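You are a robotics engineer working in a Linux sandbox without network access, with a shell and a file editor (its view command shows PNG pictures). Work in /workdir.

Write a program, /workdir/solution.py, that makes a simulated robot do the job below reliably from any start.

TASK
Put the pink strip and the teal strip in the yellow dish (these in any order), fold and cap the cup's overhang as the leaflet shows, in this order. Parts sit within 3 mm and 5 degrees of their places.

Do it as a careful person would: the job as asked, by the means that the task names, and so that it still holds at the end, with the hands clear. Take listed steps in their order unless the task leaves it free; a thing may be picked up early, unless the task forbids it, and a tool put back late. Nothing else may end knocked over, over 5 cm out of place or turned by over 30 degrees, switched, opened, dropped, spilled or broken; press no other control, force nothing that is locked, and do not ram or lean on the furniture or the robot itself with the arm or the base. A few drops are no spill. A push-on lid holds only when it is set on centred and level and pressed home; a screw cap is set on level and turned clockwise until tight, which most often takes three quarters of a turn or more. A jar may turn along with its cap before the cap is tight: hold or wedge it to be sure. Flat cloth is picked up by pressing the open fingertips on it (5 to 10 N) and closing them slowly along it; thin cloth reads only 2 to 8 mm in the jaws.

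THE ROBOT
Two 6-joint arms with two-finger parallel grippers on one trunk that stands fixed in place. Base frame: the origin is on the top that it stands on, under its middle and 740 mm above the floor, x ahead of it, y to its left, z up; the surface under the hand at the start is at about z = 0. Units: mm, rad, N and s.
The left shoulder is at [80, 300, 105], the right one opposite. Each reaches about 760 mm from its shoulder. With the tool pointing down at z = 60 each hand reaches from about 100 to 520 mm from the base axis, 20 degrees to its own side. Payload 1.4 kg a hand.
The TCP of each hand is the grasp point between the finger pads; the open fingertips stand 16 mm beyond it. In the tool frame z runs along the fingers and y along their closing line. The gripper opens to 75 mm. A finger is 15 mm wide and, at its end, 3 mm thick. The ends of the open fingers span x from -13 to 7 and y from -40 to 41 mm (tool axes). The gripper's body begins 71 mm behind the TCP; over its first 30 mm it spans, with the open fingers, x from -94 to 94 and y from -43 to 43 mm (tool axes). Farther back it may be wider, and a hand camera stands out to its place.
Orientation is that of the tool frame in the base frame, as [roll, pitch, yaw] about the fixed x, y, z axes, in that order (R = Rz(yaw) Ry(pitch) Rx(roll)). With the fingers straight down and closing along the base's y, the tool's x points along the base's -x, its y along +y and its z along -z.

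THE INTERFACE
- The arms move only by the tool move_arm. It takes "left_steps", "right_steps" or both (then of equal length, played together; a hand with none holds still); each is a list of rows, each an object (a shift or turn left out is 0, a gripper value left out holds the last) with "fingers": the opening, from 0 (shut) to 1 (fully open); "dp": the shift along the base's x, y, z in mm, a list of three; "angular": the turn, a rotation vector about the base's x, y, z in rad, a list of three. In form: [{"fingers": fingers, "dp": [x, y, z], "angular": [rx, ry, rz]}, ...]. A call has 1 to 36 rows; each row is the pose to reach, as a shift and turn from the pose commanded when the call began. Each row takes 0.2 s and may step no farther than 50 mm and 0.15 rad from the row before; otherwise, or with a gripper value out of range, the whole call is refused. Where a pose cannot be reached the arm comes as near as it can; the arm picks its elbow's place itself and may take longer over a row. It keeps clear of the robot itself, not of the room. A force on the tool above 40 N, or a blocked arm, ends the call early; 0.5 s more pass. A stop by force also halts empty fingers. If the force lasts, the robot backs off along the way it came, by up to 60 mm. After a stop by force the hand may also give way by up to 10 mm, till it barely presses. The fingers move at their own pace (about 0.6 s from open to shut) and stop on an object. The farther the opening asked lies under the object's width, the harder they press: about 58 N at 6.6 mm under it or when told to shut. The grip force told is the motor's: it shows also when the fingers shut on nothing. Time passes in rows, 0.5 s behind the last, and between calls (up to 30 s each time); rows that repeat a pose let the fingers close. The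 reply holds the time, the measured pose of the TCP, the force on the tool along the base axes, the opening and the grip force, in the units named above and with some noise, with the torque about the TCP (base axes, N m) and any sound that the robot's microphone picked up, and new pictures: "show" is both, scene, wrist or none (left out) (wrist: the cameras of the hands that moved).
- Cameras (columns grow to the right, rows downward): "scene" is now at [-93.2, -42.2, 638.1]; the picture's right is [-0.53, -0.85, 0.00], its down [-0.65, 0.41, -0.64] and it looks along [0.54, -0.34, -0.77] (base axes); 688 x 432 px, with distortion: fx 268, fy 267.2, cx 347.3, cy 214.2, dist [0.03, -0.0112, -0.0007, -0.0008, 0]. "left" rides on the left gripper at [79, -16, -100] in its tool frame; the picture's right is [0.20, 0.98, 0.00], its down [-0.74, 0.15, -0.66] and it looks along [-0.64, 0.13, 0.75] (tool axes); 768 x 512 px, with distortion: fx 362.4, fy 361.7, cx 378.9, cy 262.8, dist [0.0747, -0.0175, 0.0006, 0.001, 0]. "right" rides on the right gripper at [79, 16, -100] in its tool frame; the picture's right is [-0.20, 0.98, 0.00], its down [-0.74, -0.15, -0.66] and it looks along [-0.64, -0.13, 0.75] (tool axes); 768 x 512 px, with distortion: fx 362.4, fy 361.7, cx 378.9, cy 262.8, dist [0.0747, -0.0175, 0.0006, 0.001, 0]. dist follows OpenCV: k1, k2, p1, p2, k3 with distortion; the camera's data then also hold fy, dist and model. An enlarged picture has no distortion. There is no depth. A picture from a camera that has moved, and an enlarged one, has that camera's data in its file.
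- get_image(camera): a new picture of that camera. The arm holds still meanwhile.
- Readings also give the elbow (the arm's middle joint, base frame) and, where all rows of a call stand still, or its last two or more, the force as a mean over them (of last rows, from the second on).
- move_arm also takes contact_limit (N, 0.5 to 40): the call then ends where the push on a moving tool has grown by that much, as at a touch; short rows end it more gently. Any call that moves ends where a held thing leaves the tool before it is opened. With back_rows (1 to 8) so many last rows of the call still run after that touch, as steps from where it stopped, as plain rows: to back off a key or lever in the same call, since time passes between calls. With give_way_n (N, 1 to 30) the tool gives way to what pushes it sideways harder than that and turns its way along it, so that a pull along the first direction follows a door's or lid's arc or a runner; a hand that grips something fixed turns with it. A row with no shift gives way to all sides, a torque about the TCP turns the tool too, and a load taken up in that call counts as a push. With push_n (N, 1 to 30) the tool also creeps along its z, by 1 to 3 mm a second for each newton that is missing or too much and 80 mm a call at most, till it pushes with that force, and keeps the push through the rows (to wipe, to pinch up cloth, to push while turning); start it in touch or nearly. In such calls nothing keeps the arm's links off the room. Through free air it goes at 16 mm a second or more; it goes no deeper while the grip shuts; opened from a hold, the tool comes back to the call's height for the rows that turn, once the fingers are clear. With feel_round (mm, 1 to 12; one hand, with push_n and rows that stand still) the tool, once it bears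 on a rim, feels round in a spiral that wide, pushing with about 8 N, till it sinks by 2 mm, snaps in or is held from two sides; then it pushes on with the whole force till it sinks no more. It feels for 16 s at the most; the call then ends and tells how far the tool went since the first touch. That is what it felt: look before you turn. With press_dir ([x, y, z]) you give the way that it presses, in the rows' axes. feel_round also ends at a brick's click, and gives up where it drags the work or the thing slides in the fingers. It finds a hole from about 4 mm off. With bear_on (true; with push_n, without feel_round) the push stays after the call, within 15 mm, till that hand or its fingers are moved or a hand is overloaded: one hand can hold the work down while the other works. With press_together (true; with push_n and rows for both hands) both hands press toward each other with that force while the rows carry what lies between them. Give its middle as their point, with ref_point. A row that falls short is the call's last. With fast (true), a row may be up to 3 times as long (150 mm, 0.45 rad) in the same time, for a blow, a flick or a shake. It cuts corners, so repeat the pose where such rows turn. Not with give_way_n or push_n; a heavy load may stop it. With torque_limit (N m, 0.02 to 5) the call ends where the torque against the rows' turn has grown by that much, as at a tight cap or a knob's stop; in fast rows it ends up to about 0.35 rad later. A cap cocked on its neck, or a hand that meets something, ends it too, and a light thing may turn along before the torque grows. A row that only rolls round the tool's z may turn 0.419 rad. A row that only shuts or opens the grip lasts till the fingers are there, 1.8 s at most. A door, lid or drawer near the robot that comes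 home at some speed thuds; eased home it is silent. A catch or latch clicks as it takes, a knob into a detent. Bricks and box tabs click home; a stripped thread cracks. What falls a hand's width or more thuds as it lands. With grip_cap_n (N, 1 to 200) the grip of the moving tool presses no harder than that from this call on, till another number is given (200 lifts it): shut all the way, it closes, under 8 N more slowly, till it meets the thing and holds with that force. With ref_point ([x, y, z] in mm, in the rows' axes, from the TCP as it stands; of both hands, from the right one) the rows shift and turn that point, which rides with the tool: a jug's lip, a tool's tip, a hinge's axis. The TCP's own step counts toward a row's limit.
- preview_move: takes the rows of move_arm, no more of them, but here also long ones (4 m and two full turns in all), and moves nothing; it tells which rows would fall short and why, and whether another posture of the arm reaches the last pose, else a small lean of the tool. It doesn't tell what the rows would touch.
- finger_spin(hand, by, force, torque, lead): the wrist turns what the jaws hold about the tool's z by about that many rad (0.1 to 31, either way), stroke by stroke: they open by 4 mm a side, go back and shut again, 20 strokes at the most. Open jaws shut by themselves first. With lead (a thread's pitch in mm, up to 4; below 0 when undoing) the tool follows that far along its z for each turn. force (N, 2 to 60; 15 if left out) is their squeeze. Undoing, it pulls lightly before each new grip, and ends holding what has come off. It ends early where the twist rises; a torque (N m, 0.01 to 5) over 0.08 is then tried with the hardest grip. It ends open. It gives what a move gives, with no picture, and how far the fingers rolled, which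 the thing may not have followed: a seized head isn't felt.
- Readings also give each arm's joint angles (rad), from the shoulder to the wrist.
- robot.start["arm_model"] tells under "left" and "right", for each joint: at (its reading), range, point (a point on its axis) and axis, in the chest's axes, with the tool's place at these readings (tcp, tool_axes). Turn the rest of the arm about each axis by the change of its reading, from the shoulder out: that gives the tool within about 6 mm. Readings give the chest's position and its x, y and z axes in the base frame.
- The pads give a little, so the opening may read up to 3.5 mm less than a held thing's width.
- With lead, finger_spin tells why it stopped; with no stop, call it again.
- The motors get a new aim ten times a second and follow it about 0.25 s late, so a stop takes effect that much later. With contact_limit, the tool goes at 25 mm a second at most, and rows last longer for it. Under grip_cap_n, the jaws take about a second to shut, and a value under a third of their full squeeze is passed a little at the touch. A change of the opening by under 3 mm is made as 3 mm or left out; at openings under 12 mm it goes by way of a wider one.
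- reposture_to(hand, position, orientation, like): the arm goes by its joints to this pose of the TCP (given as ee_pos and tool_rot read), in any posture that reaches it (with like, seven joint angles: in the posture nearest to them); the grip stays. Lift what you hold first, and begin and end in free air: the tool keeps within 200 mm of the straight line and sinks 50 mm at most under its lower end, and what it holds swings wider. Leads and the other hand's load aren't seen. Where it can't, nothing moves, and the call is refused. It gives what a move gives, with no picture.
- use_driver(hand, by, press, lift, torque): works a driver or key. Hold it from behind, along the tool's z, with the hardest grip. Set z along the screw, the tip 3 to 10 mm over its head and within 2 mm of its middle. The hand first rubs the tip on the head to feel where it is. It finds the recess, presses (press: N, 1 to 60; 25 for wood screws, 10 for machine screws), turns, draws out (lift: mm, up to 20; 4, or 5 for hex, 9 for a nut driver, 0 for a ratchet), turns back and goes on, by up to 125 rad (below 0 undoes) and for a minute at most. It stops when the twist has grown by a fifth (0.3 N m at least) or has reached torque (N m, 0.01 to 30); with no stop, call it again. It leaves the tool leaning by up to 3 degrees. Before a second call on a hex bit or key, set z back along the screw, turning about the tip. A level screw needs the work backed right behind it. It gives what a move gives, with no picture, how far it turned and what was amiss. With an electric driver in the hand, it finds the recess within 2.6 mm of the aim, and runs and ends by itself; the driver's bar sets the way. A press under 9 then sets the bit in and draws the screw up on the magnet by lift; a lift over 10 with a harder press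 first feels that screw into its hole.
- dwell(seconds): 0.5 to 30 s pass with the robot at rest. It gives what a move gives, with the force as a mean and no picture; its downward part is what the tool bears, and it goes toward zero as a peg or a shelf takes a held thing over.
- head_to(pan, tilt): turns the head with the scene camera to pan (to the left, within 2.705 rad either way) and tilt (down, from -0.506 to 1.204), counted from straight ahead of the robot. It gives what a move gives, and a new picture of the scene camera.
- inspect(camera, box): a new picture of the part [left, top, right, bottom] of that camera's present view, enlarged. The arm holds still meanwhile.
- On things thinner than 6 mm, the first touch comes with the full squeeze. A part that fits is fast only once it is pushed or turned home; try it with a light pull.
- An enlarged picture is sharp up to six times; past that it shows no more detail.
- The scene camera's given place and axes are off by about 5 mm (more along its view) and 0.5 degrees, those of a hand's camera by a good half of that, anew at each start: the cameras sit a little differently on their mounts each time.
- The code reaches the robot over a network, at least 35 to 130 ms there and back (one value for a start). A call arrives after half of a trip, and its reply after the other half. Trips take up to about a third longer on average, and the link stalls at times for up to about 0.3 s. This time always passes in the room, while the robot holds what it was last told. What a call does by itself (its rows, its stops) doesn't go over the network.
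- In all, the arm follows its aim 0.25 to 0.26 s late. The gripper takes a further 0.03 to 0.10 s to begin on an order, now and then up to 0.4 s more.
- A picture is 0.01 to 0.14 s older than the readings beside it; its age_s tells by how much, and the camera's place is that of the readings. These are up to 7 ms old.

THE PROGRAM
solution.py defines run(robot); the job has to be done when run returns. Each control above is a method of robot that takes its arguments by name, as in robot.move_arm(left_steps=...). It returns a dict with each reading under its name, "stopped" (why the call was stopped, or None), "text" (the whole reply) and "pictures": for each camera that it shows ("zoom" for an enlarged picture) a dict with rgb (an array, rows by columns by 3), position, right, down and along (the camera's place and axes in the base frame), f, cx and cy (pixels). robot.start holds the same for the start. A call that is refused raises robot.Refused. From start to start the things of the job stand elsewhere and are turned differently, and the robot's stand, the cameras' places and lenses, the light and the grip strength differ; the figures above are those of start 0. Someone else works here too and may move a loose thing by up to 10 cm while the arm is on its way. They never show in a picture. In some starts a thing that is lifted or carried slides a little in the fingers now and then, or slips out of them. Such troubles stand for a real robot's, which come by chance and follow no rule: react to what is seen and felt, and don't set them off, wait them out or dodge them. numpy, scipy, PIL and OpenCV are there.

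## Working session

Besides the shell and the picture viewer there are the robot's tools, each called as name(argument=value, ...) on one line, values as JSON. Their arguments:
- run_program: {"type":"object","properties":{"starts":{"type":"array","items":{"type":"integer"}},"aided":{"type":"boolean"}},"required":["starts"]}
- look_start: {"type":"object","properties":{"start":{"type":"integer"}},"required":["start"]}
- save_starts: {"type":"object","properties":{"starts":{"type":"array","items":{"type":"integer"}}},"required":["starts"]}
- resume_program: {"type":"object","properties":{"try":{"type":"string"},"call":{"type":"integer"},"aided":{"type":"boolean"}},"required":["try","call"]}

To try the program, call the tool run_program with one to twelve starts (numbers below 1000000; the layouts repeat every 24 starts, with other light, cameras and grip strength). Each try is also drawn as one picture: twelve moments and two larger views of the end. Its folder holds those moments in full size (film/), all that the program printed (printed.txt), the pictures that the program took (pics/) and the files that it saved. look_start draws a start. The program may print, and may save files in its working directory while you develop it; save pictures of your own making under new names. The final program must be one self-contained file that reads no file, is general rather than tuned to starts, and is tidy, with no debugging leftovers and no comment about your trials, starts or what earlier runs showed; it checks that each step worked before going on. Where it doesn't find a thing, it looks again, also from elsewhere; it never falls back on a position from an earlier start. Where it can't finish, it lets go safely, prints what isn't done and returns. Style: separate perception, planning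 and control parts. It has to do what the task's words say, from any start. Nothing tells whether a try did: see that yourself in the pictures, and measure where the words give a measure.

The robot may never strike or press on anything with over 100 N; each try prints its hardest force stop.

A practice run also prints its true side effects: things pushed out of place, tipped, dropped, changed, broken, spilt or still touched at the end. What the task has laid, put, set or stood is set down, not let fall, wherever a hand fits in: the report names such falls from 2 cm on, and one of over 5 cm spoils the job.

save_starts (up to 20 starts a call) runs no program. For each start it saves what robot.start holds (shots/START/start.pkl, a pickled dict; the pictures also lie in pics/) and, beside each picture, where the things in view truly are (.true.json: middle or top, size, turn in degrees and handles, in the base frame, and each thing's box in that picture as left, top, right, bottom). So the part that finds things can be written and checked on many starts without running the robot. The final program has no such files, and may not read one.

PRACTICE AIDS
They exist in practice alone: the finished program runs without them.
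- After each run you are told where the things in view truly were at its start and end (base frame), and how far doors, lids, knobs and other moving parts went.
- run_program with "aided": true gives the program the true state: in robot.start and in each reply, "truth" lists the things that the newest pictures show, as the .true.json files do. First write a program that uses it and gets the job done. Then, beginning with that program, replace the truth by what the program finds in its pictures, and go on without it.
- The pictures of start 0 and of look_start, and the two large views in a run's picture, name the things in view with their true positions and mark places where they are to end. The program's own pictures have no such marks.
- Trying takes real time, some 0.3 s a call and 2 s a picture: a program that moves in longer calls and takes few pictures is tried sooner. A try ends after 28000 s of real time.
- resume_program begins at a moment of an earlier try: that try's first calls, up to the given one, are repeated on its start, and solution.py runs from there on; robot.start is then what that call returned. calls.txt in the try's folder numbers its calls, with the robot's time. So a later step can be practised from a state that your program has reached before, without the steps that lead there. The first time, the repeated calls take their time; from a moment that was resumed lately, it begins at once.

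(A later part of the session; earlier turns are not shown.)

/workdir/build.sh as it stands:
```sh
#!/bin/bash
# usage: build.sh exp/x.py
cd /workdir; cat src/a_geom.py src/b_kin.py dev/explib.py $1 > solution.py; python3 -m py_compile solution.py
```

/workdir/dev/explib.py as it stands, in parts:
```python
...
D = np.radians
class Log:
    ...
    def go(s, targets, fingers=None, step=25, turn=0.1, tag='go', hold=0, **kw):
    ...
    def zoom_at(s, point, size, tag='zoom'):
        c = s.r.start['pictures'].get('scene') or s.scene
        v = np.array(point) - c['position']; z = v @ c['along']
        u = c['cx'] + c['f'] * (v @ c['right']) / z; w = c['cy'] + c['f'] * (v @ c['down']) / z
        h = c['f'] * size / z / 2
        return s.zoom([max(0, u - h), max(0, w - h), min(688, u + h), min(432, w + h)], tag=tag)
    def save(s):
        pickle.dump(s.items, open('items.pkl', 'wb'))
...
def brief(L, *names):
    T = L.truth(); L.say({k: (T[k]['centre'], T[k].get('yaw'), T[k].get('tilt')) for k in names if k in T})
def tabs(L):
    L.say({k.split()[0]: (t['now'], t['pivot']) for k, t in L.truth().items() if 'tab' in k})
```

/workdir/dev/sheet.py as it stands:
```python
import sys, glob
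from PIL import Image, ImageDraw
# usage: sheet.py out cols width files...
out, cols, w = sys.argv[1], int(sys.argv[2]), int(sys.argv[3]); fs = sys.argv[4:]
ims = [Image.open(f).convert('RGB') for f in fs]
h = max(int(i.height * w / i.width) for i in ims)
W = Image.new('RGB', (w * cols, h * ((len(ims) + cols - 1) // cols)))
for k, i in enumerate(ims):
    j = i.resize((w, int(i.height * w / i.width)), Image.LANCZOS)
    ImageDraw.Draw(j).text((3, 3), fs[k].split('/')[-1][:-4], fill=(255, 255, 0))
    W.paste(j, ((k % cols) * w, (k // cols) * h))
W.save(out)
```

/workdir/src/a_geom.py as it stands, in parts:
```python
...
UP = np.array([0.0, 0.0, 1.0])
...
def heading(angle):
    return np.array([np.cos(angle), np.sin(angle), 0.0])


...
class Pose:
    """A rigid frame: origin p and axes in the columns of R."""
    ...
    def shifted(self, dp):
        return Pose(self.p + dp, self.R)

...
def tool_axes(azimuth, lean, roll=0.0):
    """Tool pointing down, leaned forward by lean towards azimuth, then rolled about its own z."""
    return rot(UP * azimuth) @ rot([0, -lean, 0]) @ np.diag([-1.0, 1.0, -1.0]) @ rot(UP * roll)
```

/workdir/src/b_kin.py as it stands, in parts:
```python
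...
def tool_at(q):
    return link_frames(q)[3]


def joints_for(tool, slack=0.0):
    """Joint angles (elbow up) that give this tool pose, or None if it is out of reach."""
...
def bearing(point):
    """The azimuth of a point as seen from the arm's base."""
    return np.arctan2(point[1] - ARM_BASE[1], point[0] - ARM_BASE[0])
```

View /workdir/view/a.png

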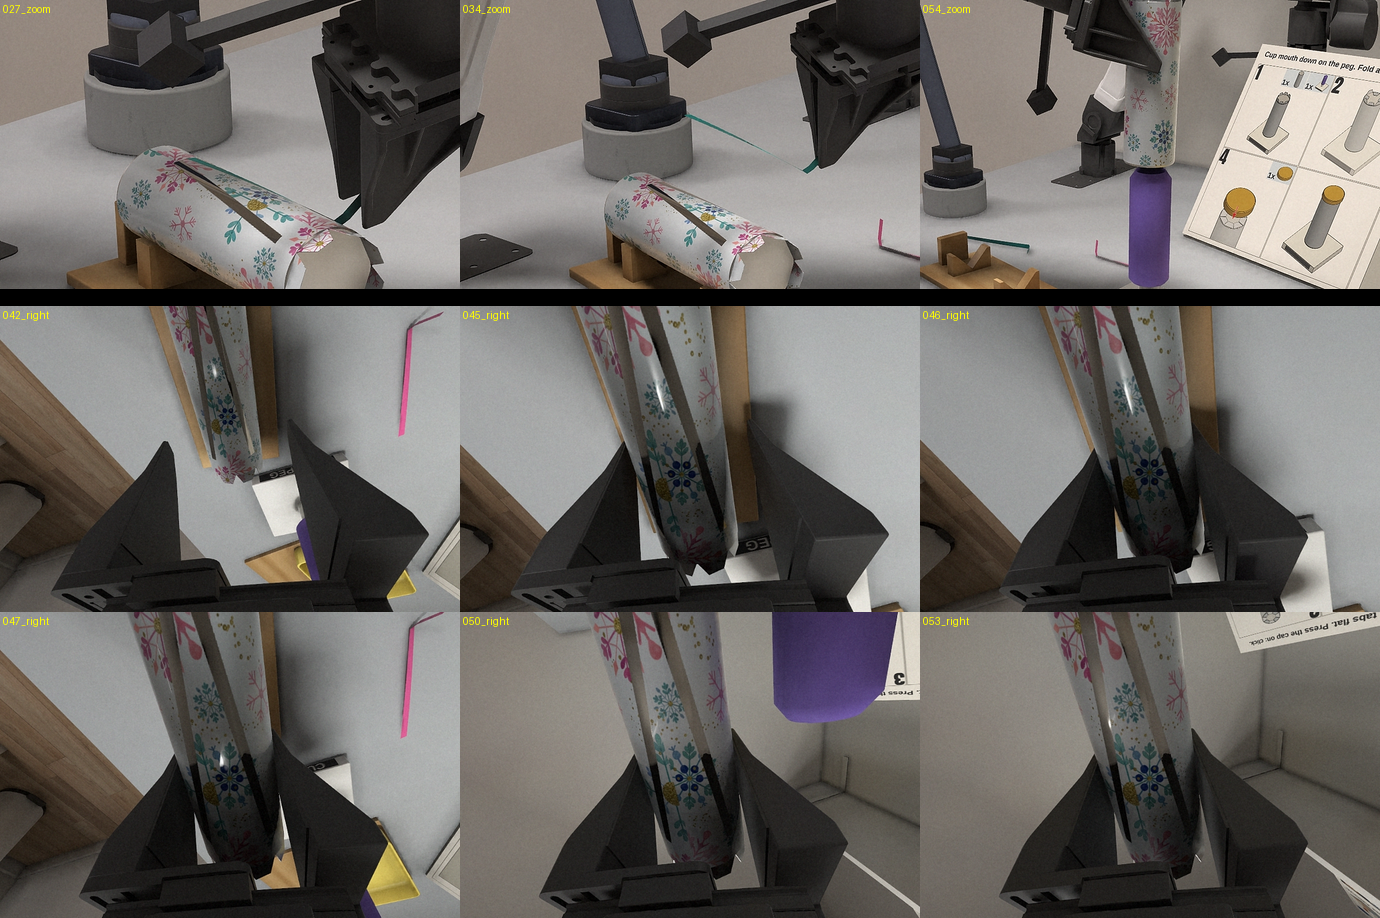

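```bash
cd /workdir
cat > exp/e5.py <<'EOF'
DQ = np.array([0, 0, 0, 0, 0, D(-4.3)])
def rd(P): return tool_at(joints_for(P, 0.2) - DQ)
def run(robot):
    r0 = robot.get_image(camera='scene'); sc = r0['pictures']['scene']; robot.start = robot.dwell(seconds=0.5); robot.start['pictures'] = {}
    L = Log(robot); L.scene = sc
    try:
        peg = np.array([475, -161, 0.]); b = bearing(peg)
        L.go(L.cmd.shifted([0, 0, -40]), step=5, contact_limit=10, show='wrist'); brief(L, 'slim cup', 'purple cup peg')
        L.go(L.cmd.shifted([0, 0, -90]), step=5, contact_limit=10, show='wrist'); brief(L, 'slim cup', 'purple cup peg')
        L.go(L.cmd.shifted([0, 0, -60]), step=4, contact_limit=10, show='wrist'); brief(L, 'slim cup', 'purple cup peg')
        L.zoom_at(peg + [0, 0, 110], 260)
        L.go(L.cmd, fingers=1, hold=3, show='wrist'); brief(L, 'slim cup', 'purple cup peg')
        L.go(L.cmd.shifted(-heading(b) * 70 + UP * 30), step=10, show='wrist')
        L.go(rd(Pose(peg - heading(b) * 90 + UP * 220, tool_axes(b, D(35)))), fingers=0, show='wrist')
        L.go(rd(Pose(peg - heading(b) * 40 + UP * 235, tool_axes(b, D(35)))), show='both'); brief(L, 'slim cup', 'purple cup peg'); tabs(L)
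        L.zoom_at(peg + [0, 0, 200], 90)
        L.go(rd(Pose(peg - heading(b) * 5 + UP * 225, tool_axes(b, D(35)))), show='wrist')
        L.go(L.cmd.shifted([0, 0, -35]), step=2, contact_limit=4, show='wrist'); tabs(L)
        L.zoom_at(peg + [0, 0, 200], 90)
    finally:
        L.save()
EOF
./build.sh exp/e5.py
```

```text
(no output)
```

resume_program(try="009_start12", call=44, aided=true)

```text
start 12: the program ran to its end; ended at 81 s after 14 calls; force stops 0; side effects: teal strip was let fall 4 cm into its place; picture: runs/010_start12/film.png
truly, at the start (base frame, mm): pink strip middle [266.0, -208.0, 84.0], turned -20.0 degrees; dish top [675.0, -120.0, 12.0], turned 12.0 degrees; teal strip middle [281.0, -179.0, 82.0], turned 174.0 degrees; purple cup peg middle [475.0, -161.0, 91.0], turned -93.0 degrees; slim cup middle [267.0, -195.0, 50.0], turned -103.0 degrees; gold foot cap middle [755.0, -275.0, 14.0], turned 90.0 degrees; fifth vinyl tab middle [350.0, -224.0, 73.0], turned to -4.0 degrees (shut 90.0, open 0.0); sixth vinyl tab middle [347.0, -237.0, 60.0], turned to -4.0 degrees (shut 90.0, open 0.0); fourth vinyl tab middle [354.0, -205.0, 73.0], turned to -4.0 degrees (shut 90.0, open 0.0); seventh vinyl tab middle [347.0, -237.0, 41.0], turned to -4.0 degrees (shut 90.0, open 0.0); third vinyl tab middle [357.0, -192.0, 60.0], turned to -4.0 degrees (shut 90.0, open 0.0); eighth vinyl tab middle [350.0, -224.0, 27.0], turned to -4.0 degrees (shut 90.0, open 0.0); second vinyl tab middle [357.0, -192.0, 41.0], turned to -4.0 degrees (shut 90.0, open 0.0); first vinyl tab middle [354.0, -205.0, 27.0], turned to -4.0 degrees (shut 90.0, open 0.0); wooden cup rest middle [272.0, -196.0, 23.0], turned -13.0 degrees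; leaflet middle [585.0, 144.0, 133.0], turned -15.0 degrees
truly, at the end (base frame, mm): dish top [675.0, -120.0, 12.0], turned 12.0 degrees; teal strip middle [161.0, -87.0, 3.0], turned -166.0 degrees; purple cup peg middle [475.0, -161.0, 91.0], turned -93.0 degrees; slim cup middle [475.0, -160.0, 113.0], turned -71.0 degrees; gold foot cap middle [755.0, -275.0, 14.0], turned 90.0 degrees; third vinyl tab middle [459.0, -141.0, 200.0], turned to -4.0 degrees (shut 90.0, open 0.0); fourth vinyl tab middle [450.0, -158.0, 200.0], turned to -4.0 degrees (shut 90.0, open 0.0); second vinyl tab middle [477.0, -135.0, 200.0], turned to -4.0 degrees (shut 90.0, open 0.0); fifth vinyl tab middle [456.0, -177.0, 200.0], turned to -4.0 degrees (shut 90.0, open 0.0); first vinyl tab middle [494.0, -143.0, 200.0], turned to -4.0 degrees (shut 90.0, open 0.0); sixth vinyl tab middle [474.0, -185.0, 200.0], turned to -4.0 degrees (shut 90.0, open 0.0); eighth vinyl tab middle [500.0, -161.0, 200.0], turned to -4.0 degrees (shut 90.0, open 0.0); seventh vinyl tab middle [492.0, -179.0, 200.0], turned to -4.0 degrees (shut 90.0, open 0.0); leaflet middle [585.0, 144.0, 133.0], turned -15.0 degrees; yellow dish middle [675.0, -120.0, 23.0], turned 12.0 degrees; wooden cup rest middle [273.0, -193.0, 23.0], turned -13.0 degrees
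truly, parts that move: fifth vinyl tab turns from 90 (shut) to 0 (open) degrees: -4 at the start, -4 to -4 on the way, -4 at the end; sixth vinyl tab turns from 90 (shut) to 0 (open) degrees: -4 at the start, -4 to -4 on the way, -4 at the end; fourth vinyl tab turns from 90 (shut) to 0 (open) degrees: -4 at the start, -4 to -4 on the way, -4 at the end; seventh vinyl tab turns from 90 (shut) to 0 (open) degrees: -4 at the start, -4 to -4 on the way, -4 at the end; third vinyl tab turns from 90 (shut) to 0 (open) degrees: -4 at the start, -4 to -4 on the way, -4 at the end; eighth vinyl tab turns from 90 (shut) to 0 (open) degrees: -4 at the start, -4 to -4 on the way, -4 at the end; second vinyl tab turns from 90 (shut) to 0 (open) degrees: -4 at the start, -4 to -4 on the way, -4 at the end; first vinyl tab turns from 90 (shut) to 0 (open) degrees: -4 at the start, -4 to -4 on the way, -4 at the end
```

```bash
cd /workdir; cut -c1-260 runs/010_start12/log.txt; W=($(ls runs/010_start12/pics/*right.png)); Z=($(ls runs/010_start12/pics/*zoom.png)); python3 dev/sheet.py view/a.png 3 460 ${Z[@]: -3} ${W[@]: -6}; cat runs/010_start12/calls.txt | tail -2
```

```text
1 go t 63.9 p [ 474.9 -157.9  260.9] err [1.3 0.  1.3] [ 0.1 -0.2 -0.2] F [2.2, 0.8, 1.4] w 53.5 54.1  
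{'slim cup': ([474.0, -159.0, 234.0], -70.0, 1), 'purple cup peg': ([475.0, -161.0, 91.0], -93.0, 0)}
2 go t 68.1 p [ 475.1 -158.   171.6] err [ 1.5 -0.1  2. ] [ 0.  -0.2 -0.3] F [0.0, -0.3, 0.4] w 53.5 54.1  
{'slim cup': ([474.0, -160.0, 145.0], -71.0, 1), 'purple cup peg': ([475.0, -161.0, 91.0], -93.0, 0)}
3 go t 71.0 p [ 476.2 -158.2  138.3] err [ 2.6 -0.3 28.7] [ 0.6 -1.5 -0.7] F [-6.6, -3.1, 0.9] w 53.3 53.2 stopped in row 12 (right hand): the force on the tool changed by as much as was asked; the commanded pose now lies on the row's line, as far along as the
{'slim cup': ([476.0, -160.0, 113.0], -71.0, 0), 'purple cup peg': ([475.0, -161.0, 91.0], -93.0, 0)}
5 go t 72.7 p [ 476.3 -157.5  138. ] err [ 0.1  0.7 -0.3] [-0.  -0.6  0.3] F [0.7, -0.3, 1.0] w 75.1 0.1  
{'slim cup': ([475.0, -160.0, 113.0], -71.0, 0), 'purple cup peg': ([475.0, -161.0, 91.0], -93.0, 0)}
6 go t 74.9 p [ 411.  -178.5  168.8] err [1.2 1.9 0.5] [ 0.1 -0.8  0.5] F [3.9, 0.3, 1.8] w 75.1 0.1  
7 go t 77.1 p [ 389.1 -185.2  219.8] err [ 0.4  1.2 -0.3] [ 0.4 -0.6  0.4] F [-2.1, -0.6, -2.8] w 0.0 40.6  
8 go t 78.3 p [ 437.9 -168.   236.7] err [1.8 2.5 1.6] [ 0.4 -0.7  0.4] F [-4.5, -2.4, -4.1] w 0.0 40.4  
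{'slim cup': ([475.0, -160.0, 113.0], -71.0, 0), 'purple cup peg': ([475.0, -161.0, 91.0], -93.0, 0)}
{'fourth': (-4.0, [450.0, -158.0, 196.0]), 'fifth': (-4.0, [457.0, -176.0, 196.0]), 'third': (-4.0, [459.0, -141.0, 196.0]), 'sixth': (-4.0, [474.0, -185.0, 196.0]), 'second': (-4.0, [477.0, -135.0, 196.0]), 'seventh': (-4.0, [492.0, -179.0, 196.0]), 'first': 
10 go t 79.5 p [ 469.8 -156.7  224.5] err [ 0.5  2.7 -0.6] [ 0.4 -0.5  0.4] F [-3.4, -1.6, -2.5] w 0.0 41.0  
11 go t 80.6 p [ 470.8 -157.4  224.2] err [ 1.5  2.  34.1] [ 0.4 -0.6  0.3] F [-2.0, -0.4, -1.8] w 0.0 40.0 stopped in row 3 (right hand): the force on the tool changed by as much as was asked; the commanded pose now lies on the row's line, as far along as the
{'third': (-4.0, [459.0, -141.0, 196.0]), 'fourth': (-4.0, [450.0, -158.0, 196.0]), 'second': (-4.0, [477.0, -135.0, 196.0]), 'fifth': (-4.0, [457.0, -176.0, 196.0]), 'first': (-4.0, [494.0, -143.0, 196.0]), 'sixth': (-4.0, [474.0, -185.0, 196.0]), 'eighth': (
57 80.6 s move_arm
58 80.7 s inspect
```

View /workdir/view/a.png

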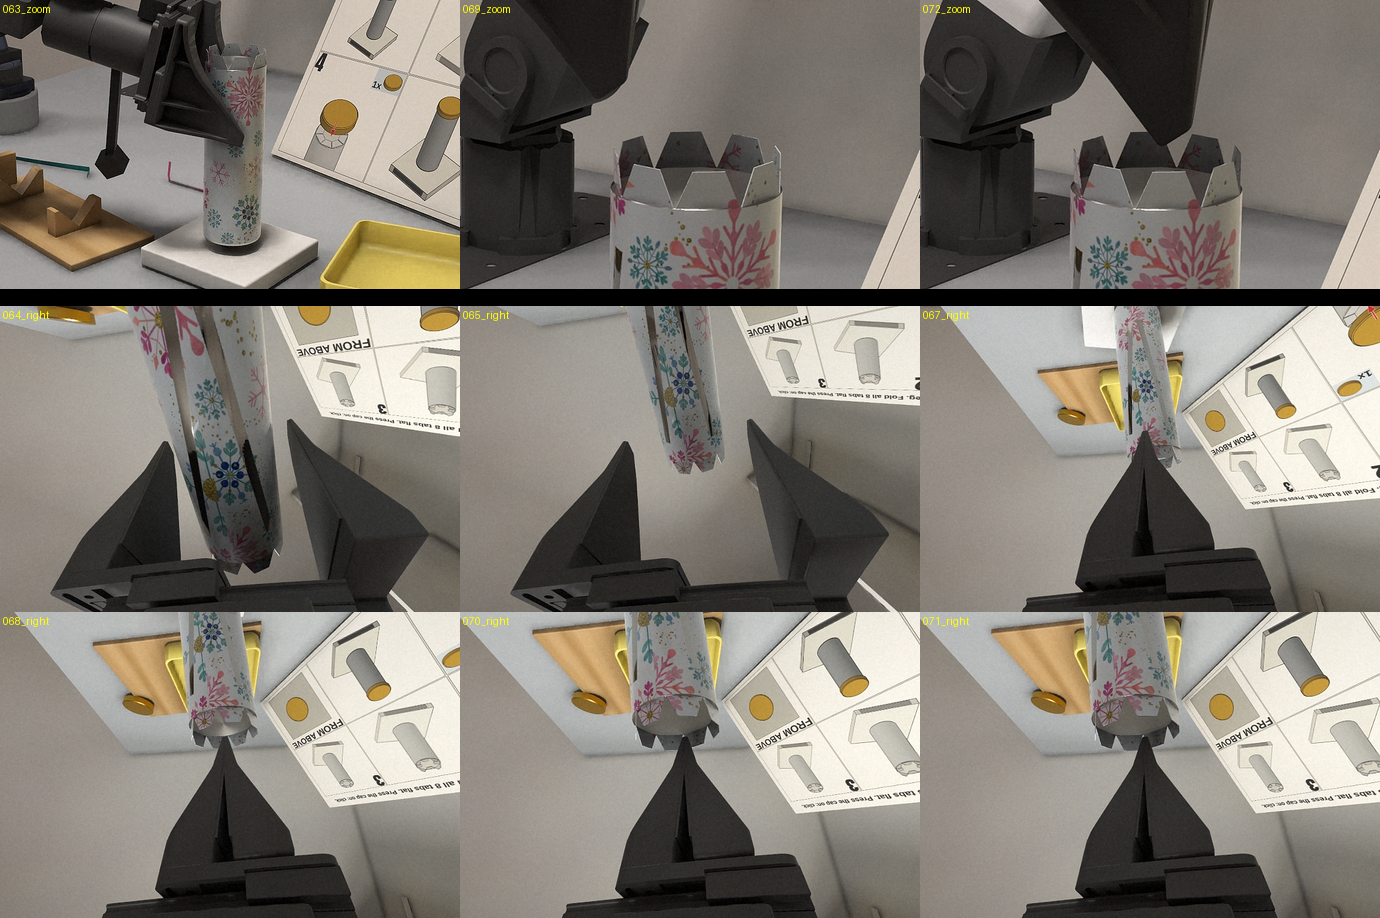

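```bash
cd /workdir; ls; ls runs exp dev src
```

```text
__pycache__
build.sh
dev
exp
pics
runs
shots
solution.py
src
start0
view
dev:
bundle0.py
explib.py
p0.py
sheet.py
v0.py

exp:
e1.py
e2.py
e3.py
e4.py
e5.py

runs:
003_start12
003_start22
003_start3
003_start6
004_start12
005_start12
005_start7
006_start12
006_start7
007_start12
008_start12
009_start12
010_start12

src:
a_geom.py
b_kin.py
```

```bash
cd /workdir; cat src/a_geom.py src/b_kin.py dev/explib.py; cat build.sh
```

```text
import numpy as np
import cv2
from scipy.spatial.transform import Rotation

UP = np.array([0.0, 0.0, 1.0])


def unit(v):
    v = np.asarray(v, float)
    return v / np.linalg.norm(v, axis=-1, keepdims=True)


def rot(vector):
    return Rotation.from_rotvec(vector).as_matrix()


def rotvec(matrix):
    return Rotation.from_matrix(matrix).as_rotvec()


def heading(angle):
    return np.array([np.cos(angle), np.sin(angle), 0.0])


def wrap(angle, period=2 * np.pi):
    return (angle + period / 2) % period - period / 2


class Pose:
    """A rigid frame: origin p and axes in the columns of R."""

    def __init__(self, p=(0, 0, 0), R=None):
        self.p = np.array(p, float)
        self.R = np.eye(3) if R is None else np.array(R, float)

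    def __mul__(self, other):
        return Pose(self.p + self.R @ other.p, self.R @ other.R)

    def __call__(self, points):
        return np.asarray(points, float) @ self.R.T + self.p

    def inv(self):
        return Pose(-self.R.T @ self.p, self.R.T)

    def shifted(self, dp):
        return Pose(self.p + dp, self.R)

    def turned(self, vector, about=None):
        about = self.p if about is None else about
        turn = rot(vector)
        return Pose(about + turn @ (self.p - about), turn @ self.R)

    def towards(self, other, t):
        return Pose(self.p + t * (other.p - self.p), rot(t * rotvec(other.R @ self.R.T)) @ self.R)

    def gap(self, other):
        return np.linalg.norm(other.p - self.p), np.linalg.norm(rotvec(other.R @ self.R.T))


def tool_axes(azimuth, lean, roll=0.0):
    """Tool pointing down, leaned forward by lean towards azimuth, then rolled about its own z."""
    return rot(UP * azimuth) @ rot([0, -lean, 0]) @ np.diag([-1.0, 1.0, -1.0]) @ rot(UP * roll)


# ---------------------------------------------------------------- the right arm

ARM_BASE = np.array([60.0, -300.0, 0.0])
SHOULDER = np.array([20.0, 0.0, 105.0])
UPPER_ARM = np.array([0.0, 0.0, 264.0])
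FOREARM = np.array([-60.0, 0.0, 245.3])
WRIST = np.array([0.0, 0.0, 73.9])
HAND = np.array([44.0, 0.0, 166.4])
JOINT_LOW = np.array([-2.5, -1.5, 0.30, -1.50, 0.12, -2.02])
JOINT_HIGH = np.array([2.5, 2.0, 2.95, 1.50, 3.02, 2.02])
FULL_OPENING = 75.0


def axis_turn(axis, angle):
    c, s = np.cos(angle), np.sin(angle)
    i, j = (axis + 1) % 3, (axis + 2) % 3
    matrix = np.eye(3)
    matrix[i, i], matrix[i, j], matrix[j, i], matrix[j, j] = c, -s, s, c
    return matrix


def link_frames(q):
    """Frames of upper arm, forearm, wrist and tool at the joint angles q."""
    swing = axis_turn(2, q[0])
    upper = Pose(ARM_BASE + swing @ SHOULDER, swing @ axis_turn(1, q[1]))
    fore = Pose(upper(UPPER_ARM), swing @ axis_turn(1, q[1] + q[2]))
    wrist = Pose(fore(FOREARM), swing @ axis_turn(1, q[1] + q[2] + q[3]))
    axes = wrist.R @ axis_turn(0, q[4] - np.pi / 2) @ axis_turn(2, q[5])
    return upper, fore, wrist, Pose(wrist(WRIST) + axes @ HAND, axes)


def tool_at(q):
    return link_frames(q)[3]


def joints_for(tool, slack=0.0):
    """Joint angles (elbow up) that give this tool pose, or None if it is out of reach."""
    centre = tool.p - tool.R @ HAND - ARM_BASE
    q0 = np.arctan2(centre[1], centre[0])
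    swing = axis_turn(2, q0)
    axes = swing.T @ tool.R
    pitch = np.arctan2(axes[0, 2], axes[2, 2]) % (2 * np.pi)
    q4 = np.pi / 2 - np.arcsin(np.clip(axes[1, 2], -1, 1))
    rest = (axis_turn(1, pitch) @ axis_turn(0, q4 - np.pi / 2)).T @ axes
    span = swing.T @ centre - SHOULDER - axis_turn(1, pitch) @ WRIST
    a, b = UPPER_ARM[2], np.linalg.norm(FOREARM)
    cosine = (span @ span - a * a - b * b) / (2 * a * b)
    if abs(cosine) > 1:
        return None
    bend = np.arccos(cosine)
    q1 = np.arctan2(span[0], span[2]) - np.arctan2(b * np.sin(bend), a + b * cosine)
    q2 = bend - np.arctan2(FOREARM[0], FOREARM[2])
    q = np.array([q0, q1, q2, pitch - q1 - q2, q4, np.arctan2(rest[1, 0], rest[0, 0])])
    return q if np.all(q >= JOINT_LOW - slack) and np.all(q <= JOINT_HIGH + slack) else None


def bearing(point):
    """The azimuth of a point as seen from the arm's base."""
    return np.arctan2(point[1] - ARM_BASE[1], point[0] - ARM_BASE[0])

import pickle, os, time
D = np.radians
class Log:
    def __init__(s, robot):
        s.r = robot; s.items = []; s.last = robot.start
        s.cmd = s.pose(); s.f = open('log.txt', 'w')
        s.items.append(('start', None, s.strip(robot.start)))
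    def strip(s, r):
        return r
    def say(s, *a):
        print(*a, file=s.f, flush=True)
    def pose(s):
        return Pose(s.last['right_ee_pos'], Rotation.from_euler('xyz', s.last['right_tool_rot']).as_matrix())
    def note(s, tag, r):
        if 'right_ee_pos' in r: s.last = r
        s.items.append((tag, (s.cmd.p.copy(), s.cmd.R.copy()), r))
        if 'right_ee_pos' in r:
            m = s.pose()
            extra = [l for l in r['text'].splitlines() if not l.startswith(('left_', 'right_', 'chest', 'time_s', 'head pan', 'right joints allow'))]
            s.say(len(s.items)-1, tag, 't', r['time_s'], 'p', m.p.round(1), 'err', (m.p - s.cmd.p).round(1), np.degrees(rotvec(m.R @ s.cmd.R.T)).round(1), 'F', r['right_contact_force'], 'w', r['right_gripper_width'], r['right_gripper_force'], r['stopped'] or '', ' | '.join(extra)[:300])
        return r
    def truth(s):
        return {t['name']: t for t in s.last.get('truth', [])}
    def go(s, targets, fingers=None, step=25, turn=0.1, tag='go', hold=0, **kw):
        if isinstance(targets, Pose): targets = [targets]
        poses = []; a = s.cmd
        for b in targets:
            d, g = a.gap(b); n = int(max(1, np.ceil(d / step), np.ceil(g / turn)))
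            poses += [a.towards(b, (i + 1) / n) for i in range(n)]; a = b
        poses += [poses[-1]] * hold
        show = kw.pop('show', None)
        for k in range(0, len(poses), 36):
            ch = poses[k:k + 36]
            rows = [dict(dp=(q.p - s.cmd.p).tolist(), angular=rotvec(q.R @ s.cmd.R.T).tolist()) for q in ch]
            if fingers is not None: rows[0]['fingers'] = fingers
            if show and k + 36 >= len(poses): kw['show'] = show
            r = s.r.move_arm(right_steps=rows, **kw)
            s.cmd = ch[-1]
            s.note(tag, r)
            if r['stopped'] or 'out of reach' in r['text']:
                s.cmd = s.pose(); break
        return r
    def settle(s, target, n=2, **kw):
        for i in range(n):
            m = s.pose()
            s.go(Pose(s.cmd.p + target.p - m.p, target.R @ m.R.T @ s.cmd.R), tag='settle', **kw)
    def pic(s, cam='right', tag='pic'):
        r = s.r.get_image(camera=cam)
        if 'truth' in r: s.last = dict(s.last, truth=r['truth'])
        return s.note(tag, r)
    def zoom(s, box, cam='scene', tag='zoom'):
        return s.note(tag, s.r.inspect(camera=cam, box=[int(b) for b in box]))
    def zoom_at(s, point, size, tag='zoom'):
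        c = s.r.start['pictures'].get('scene') or s.scene
        v = np.array(point) - c['position']; z = v @ c['along']
        u = c['cx'] + c['f'] * (v @ c['right']) / z; w = c['cy'] + c['f'] * (v @ c['down']) / z
        h = c['f'] * size / z / 2
        return s.zoom([max(0, u - h), max(0, w - h), min(688, u + h), min(432, w + h)], tag=tag)
    def save(s):
        pickle.dump(s.items, open('items.pkl', 'wb'))
def axes(z, x):
    z = unit(z); x = unit(x - z * (x @ z)); return np.array([x, np.cross(z, x), z]).T
def brief(L, *names):
    T = L.truth(); L.say({k: (T[k]['centre'], T[k].get('yaw'), T[k].get('tilt')) for k in names if k in T})
def tabs(L):
    L.say({k.split()[0]: (t['now'], t['pivot']) for k, t in L.truth().items() if 'tab' in k})
#!/bin/bash
# usage: build.sh exp/x.py
cd /workdir; cat src/a_geom.py src/b_kin.py dev/explib.py $1 > solution.py; python3 -m py_compile solution.py
```

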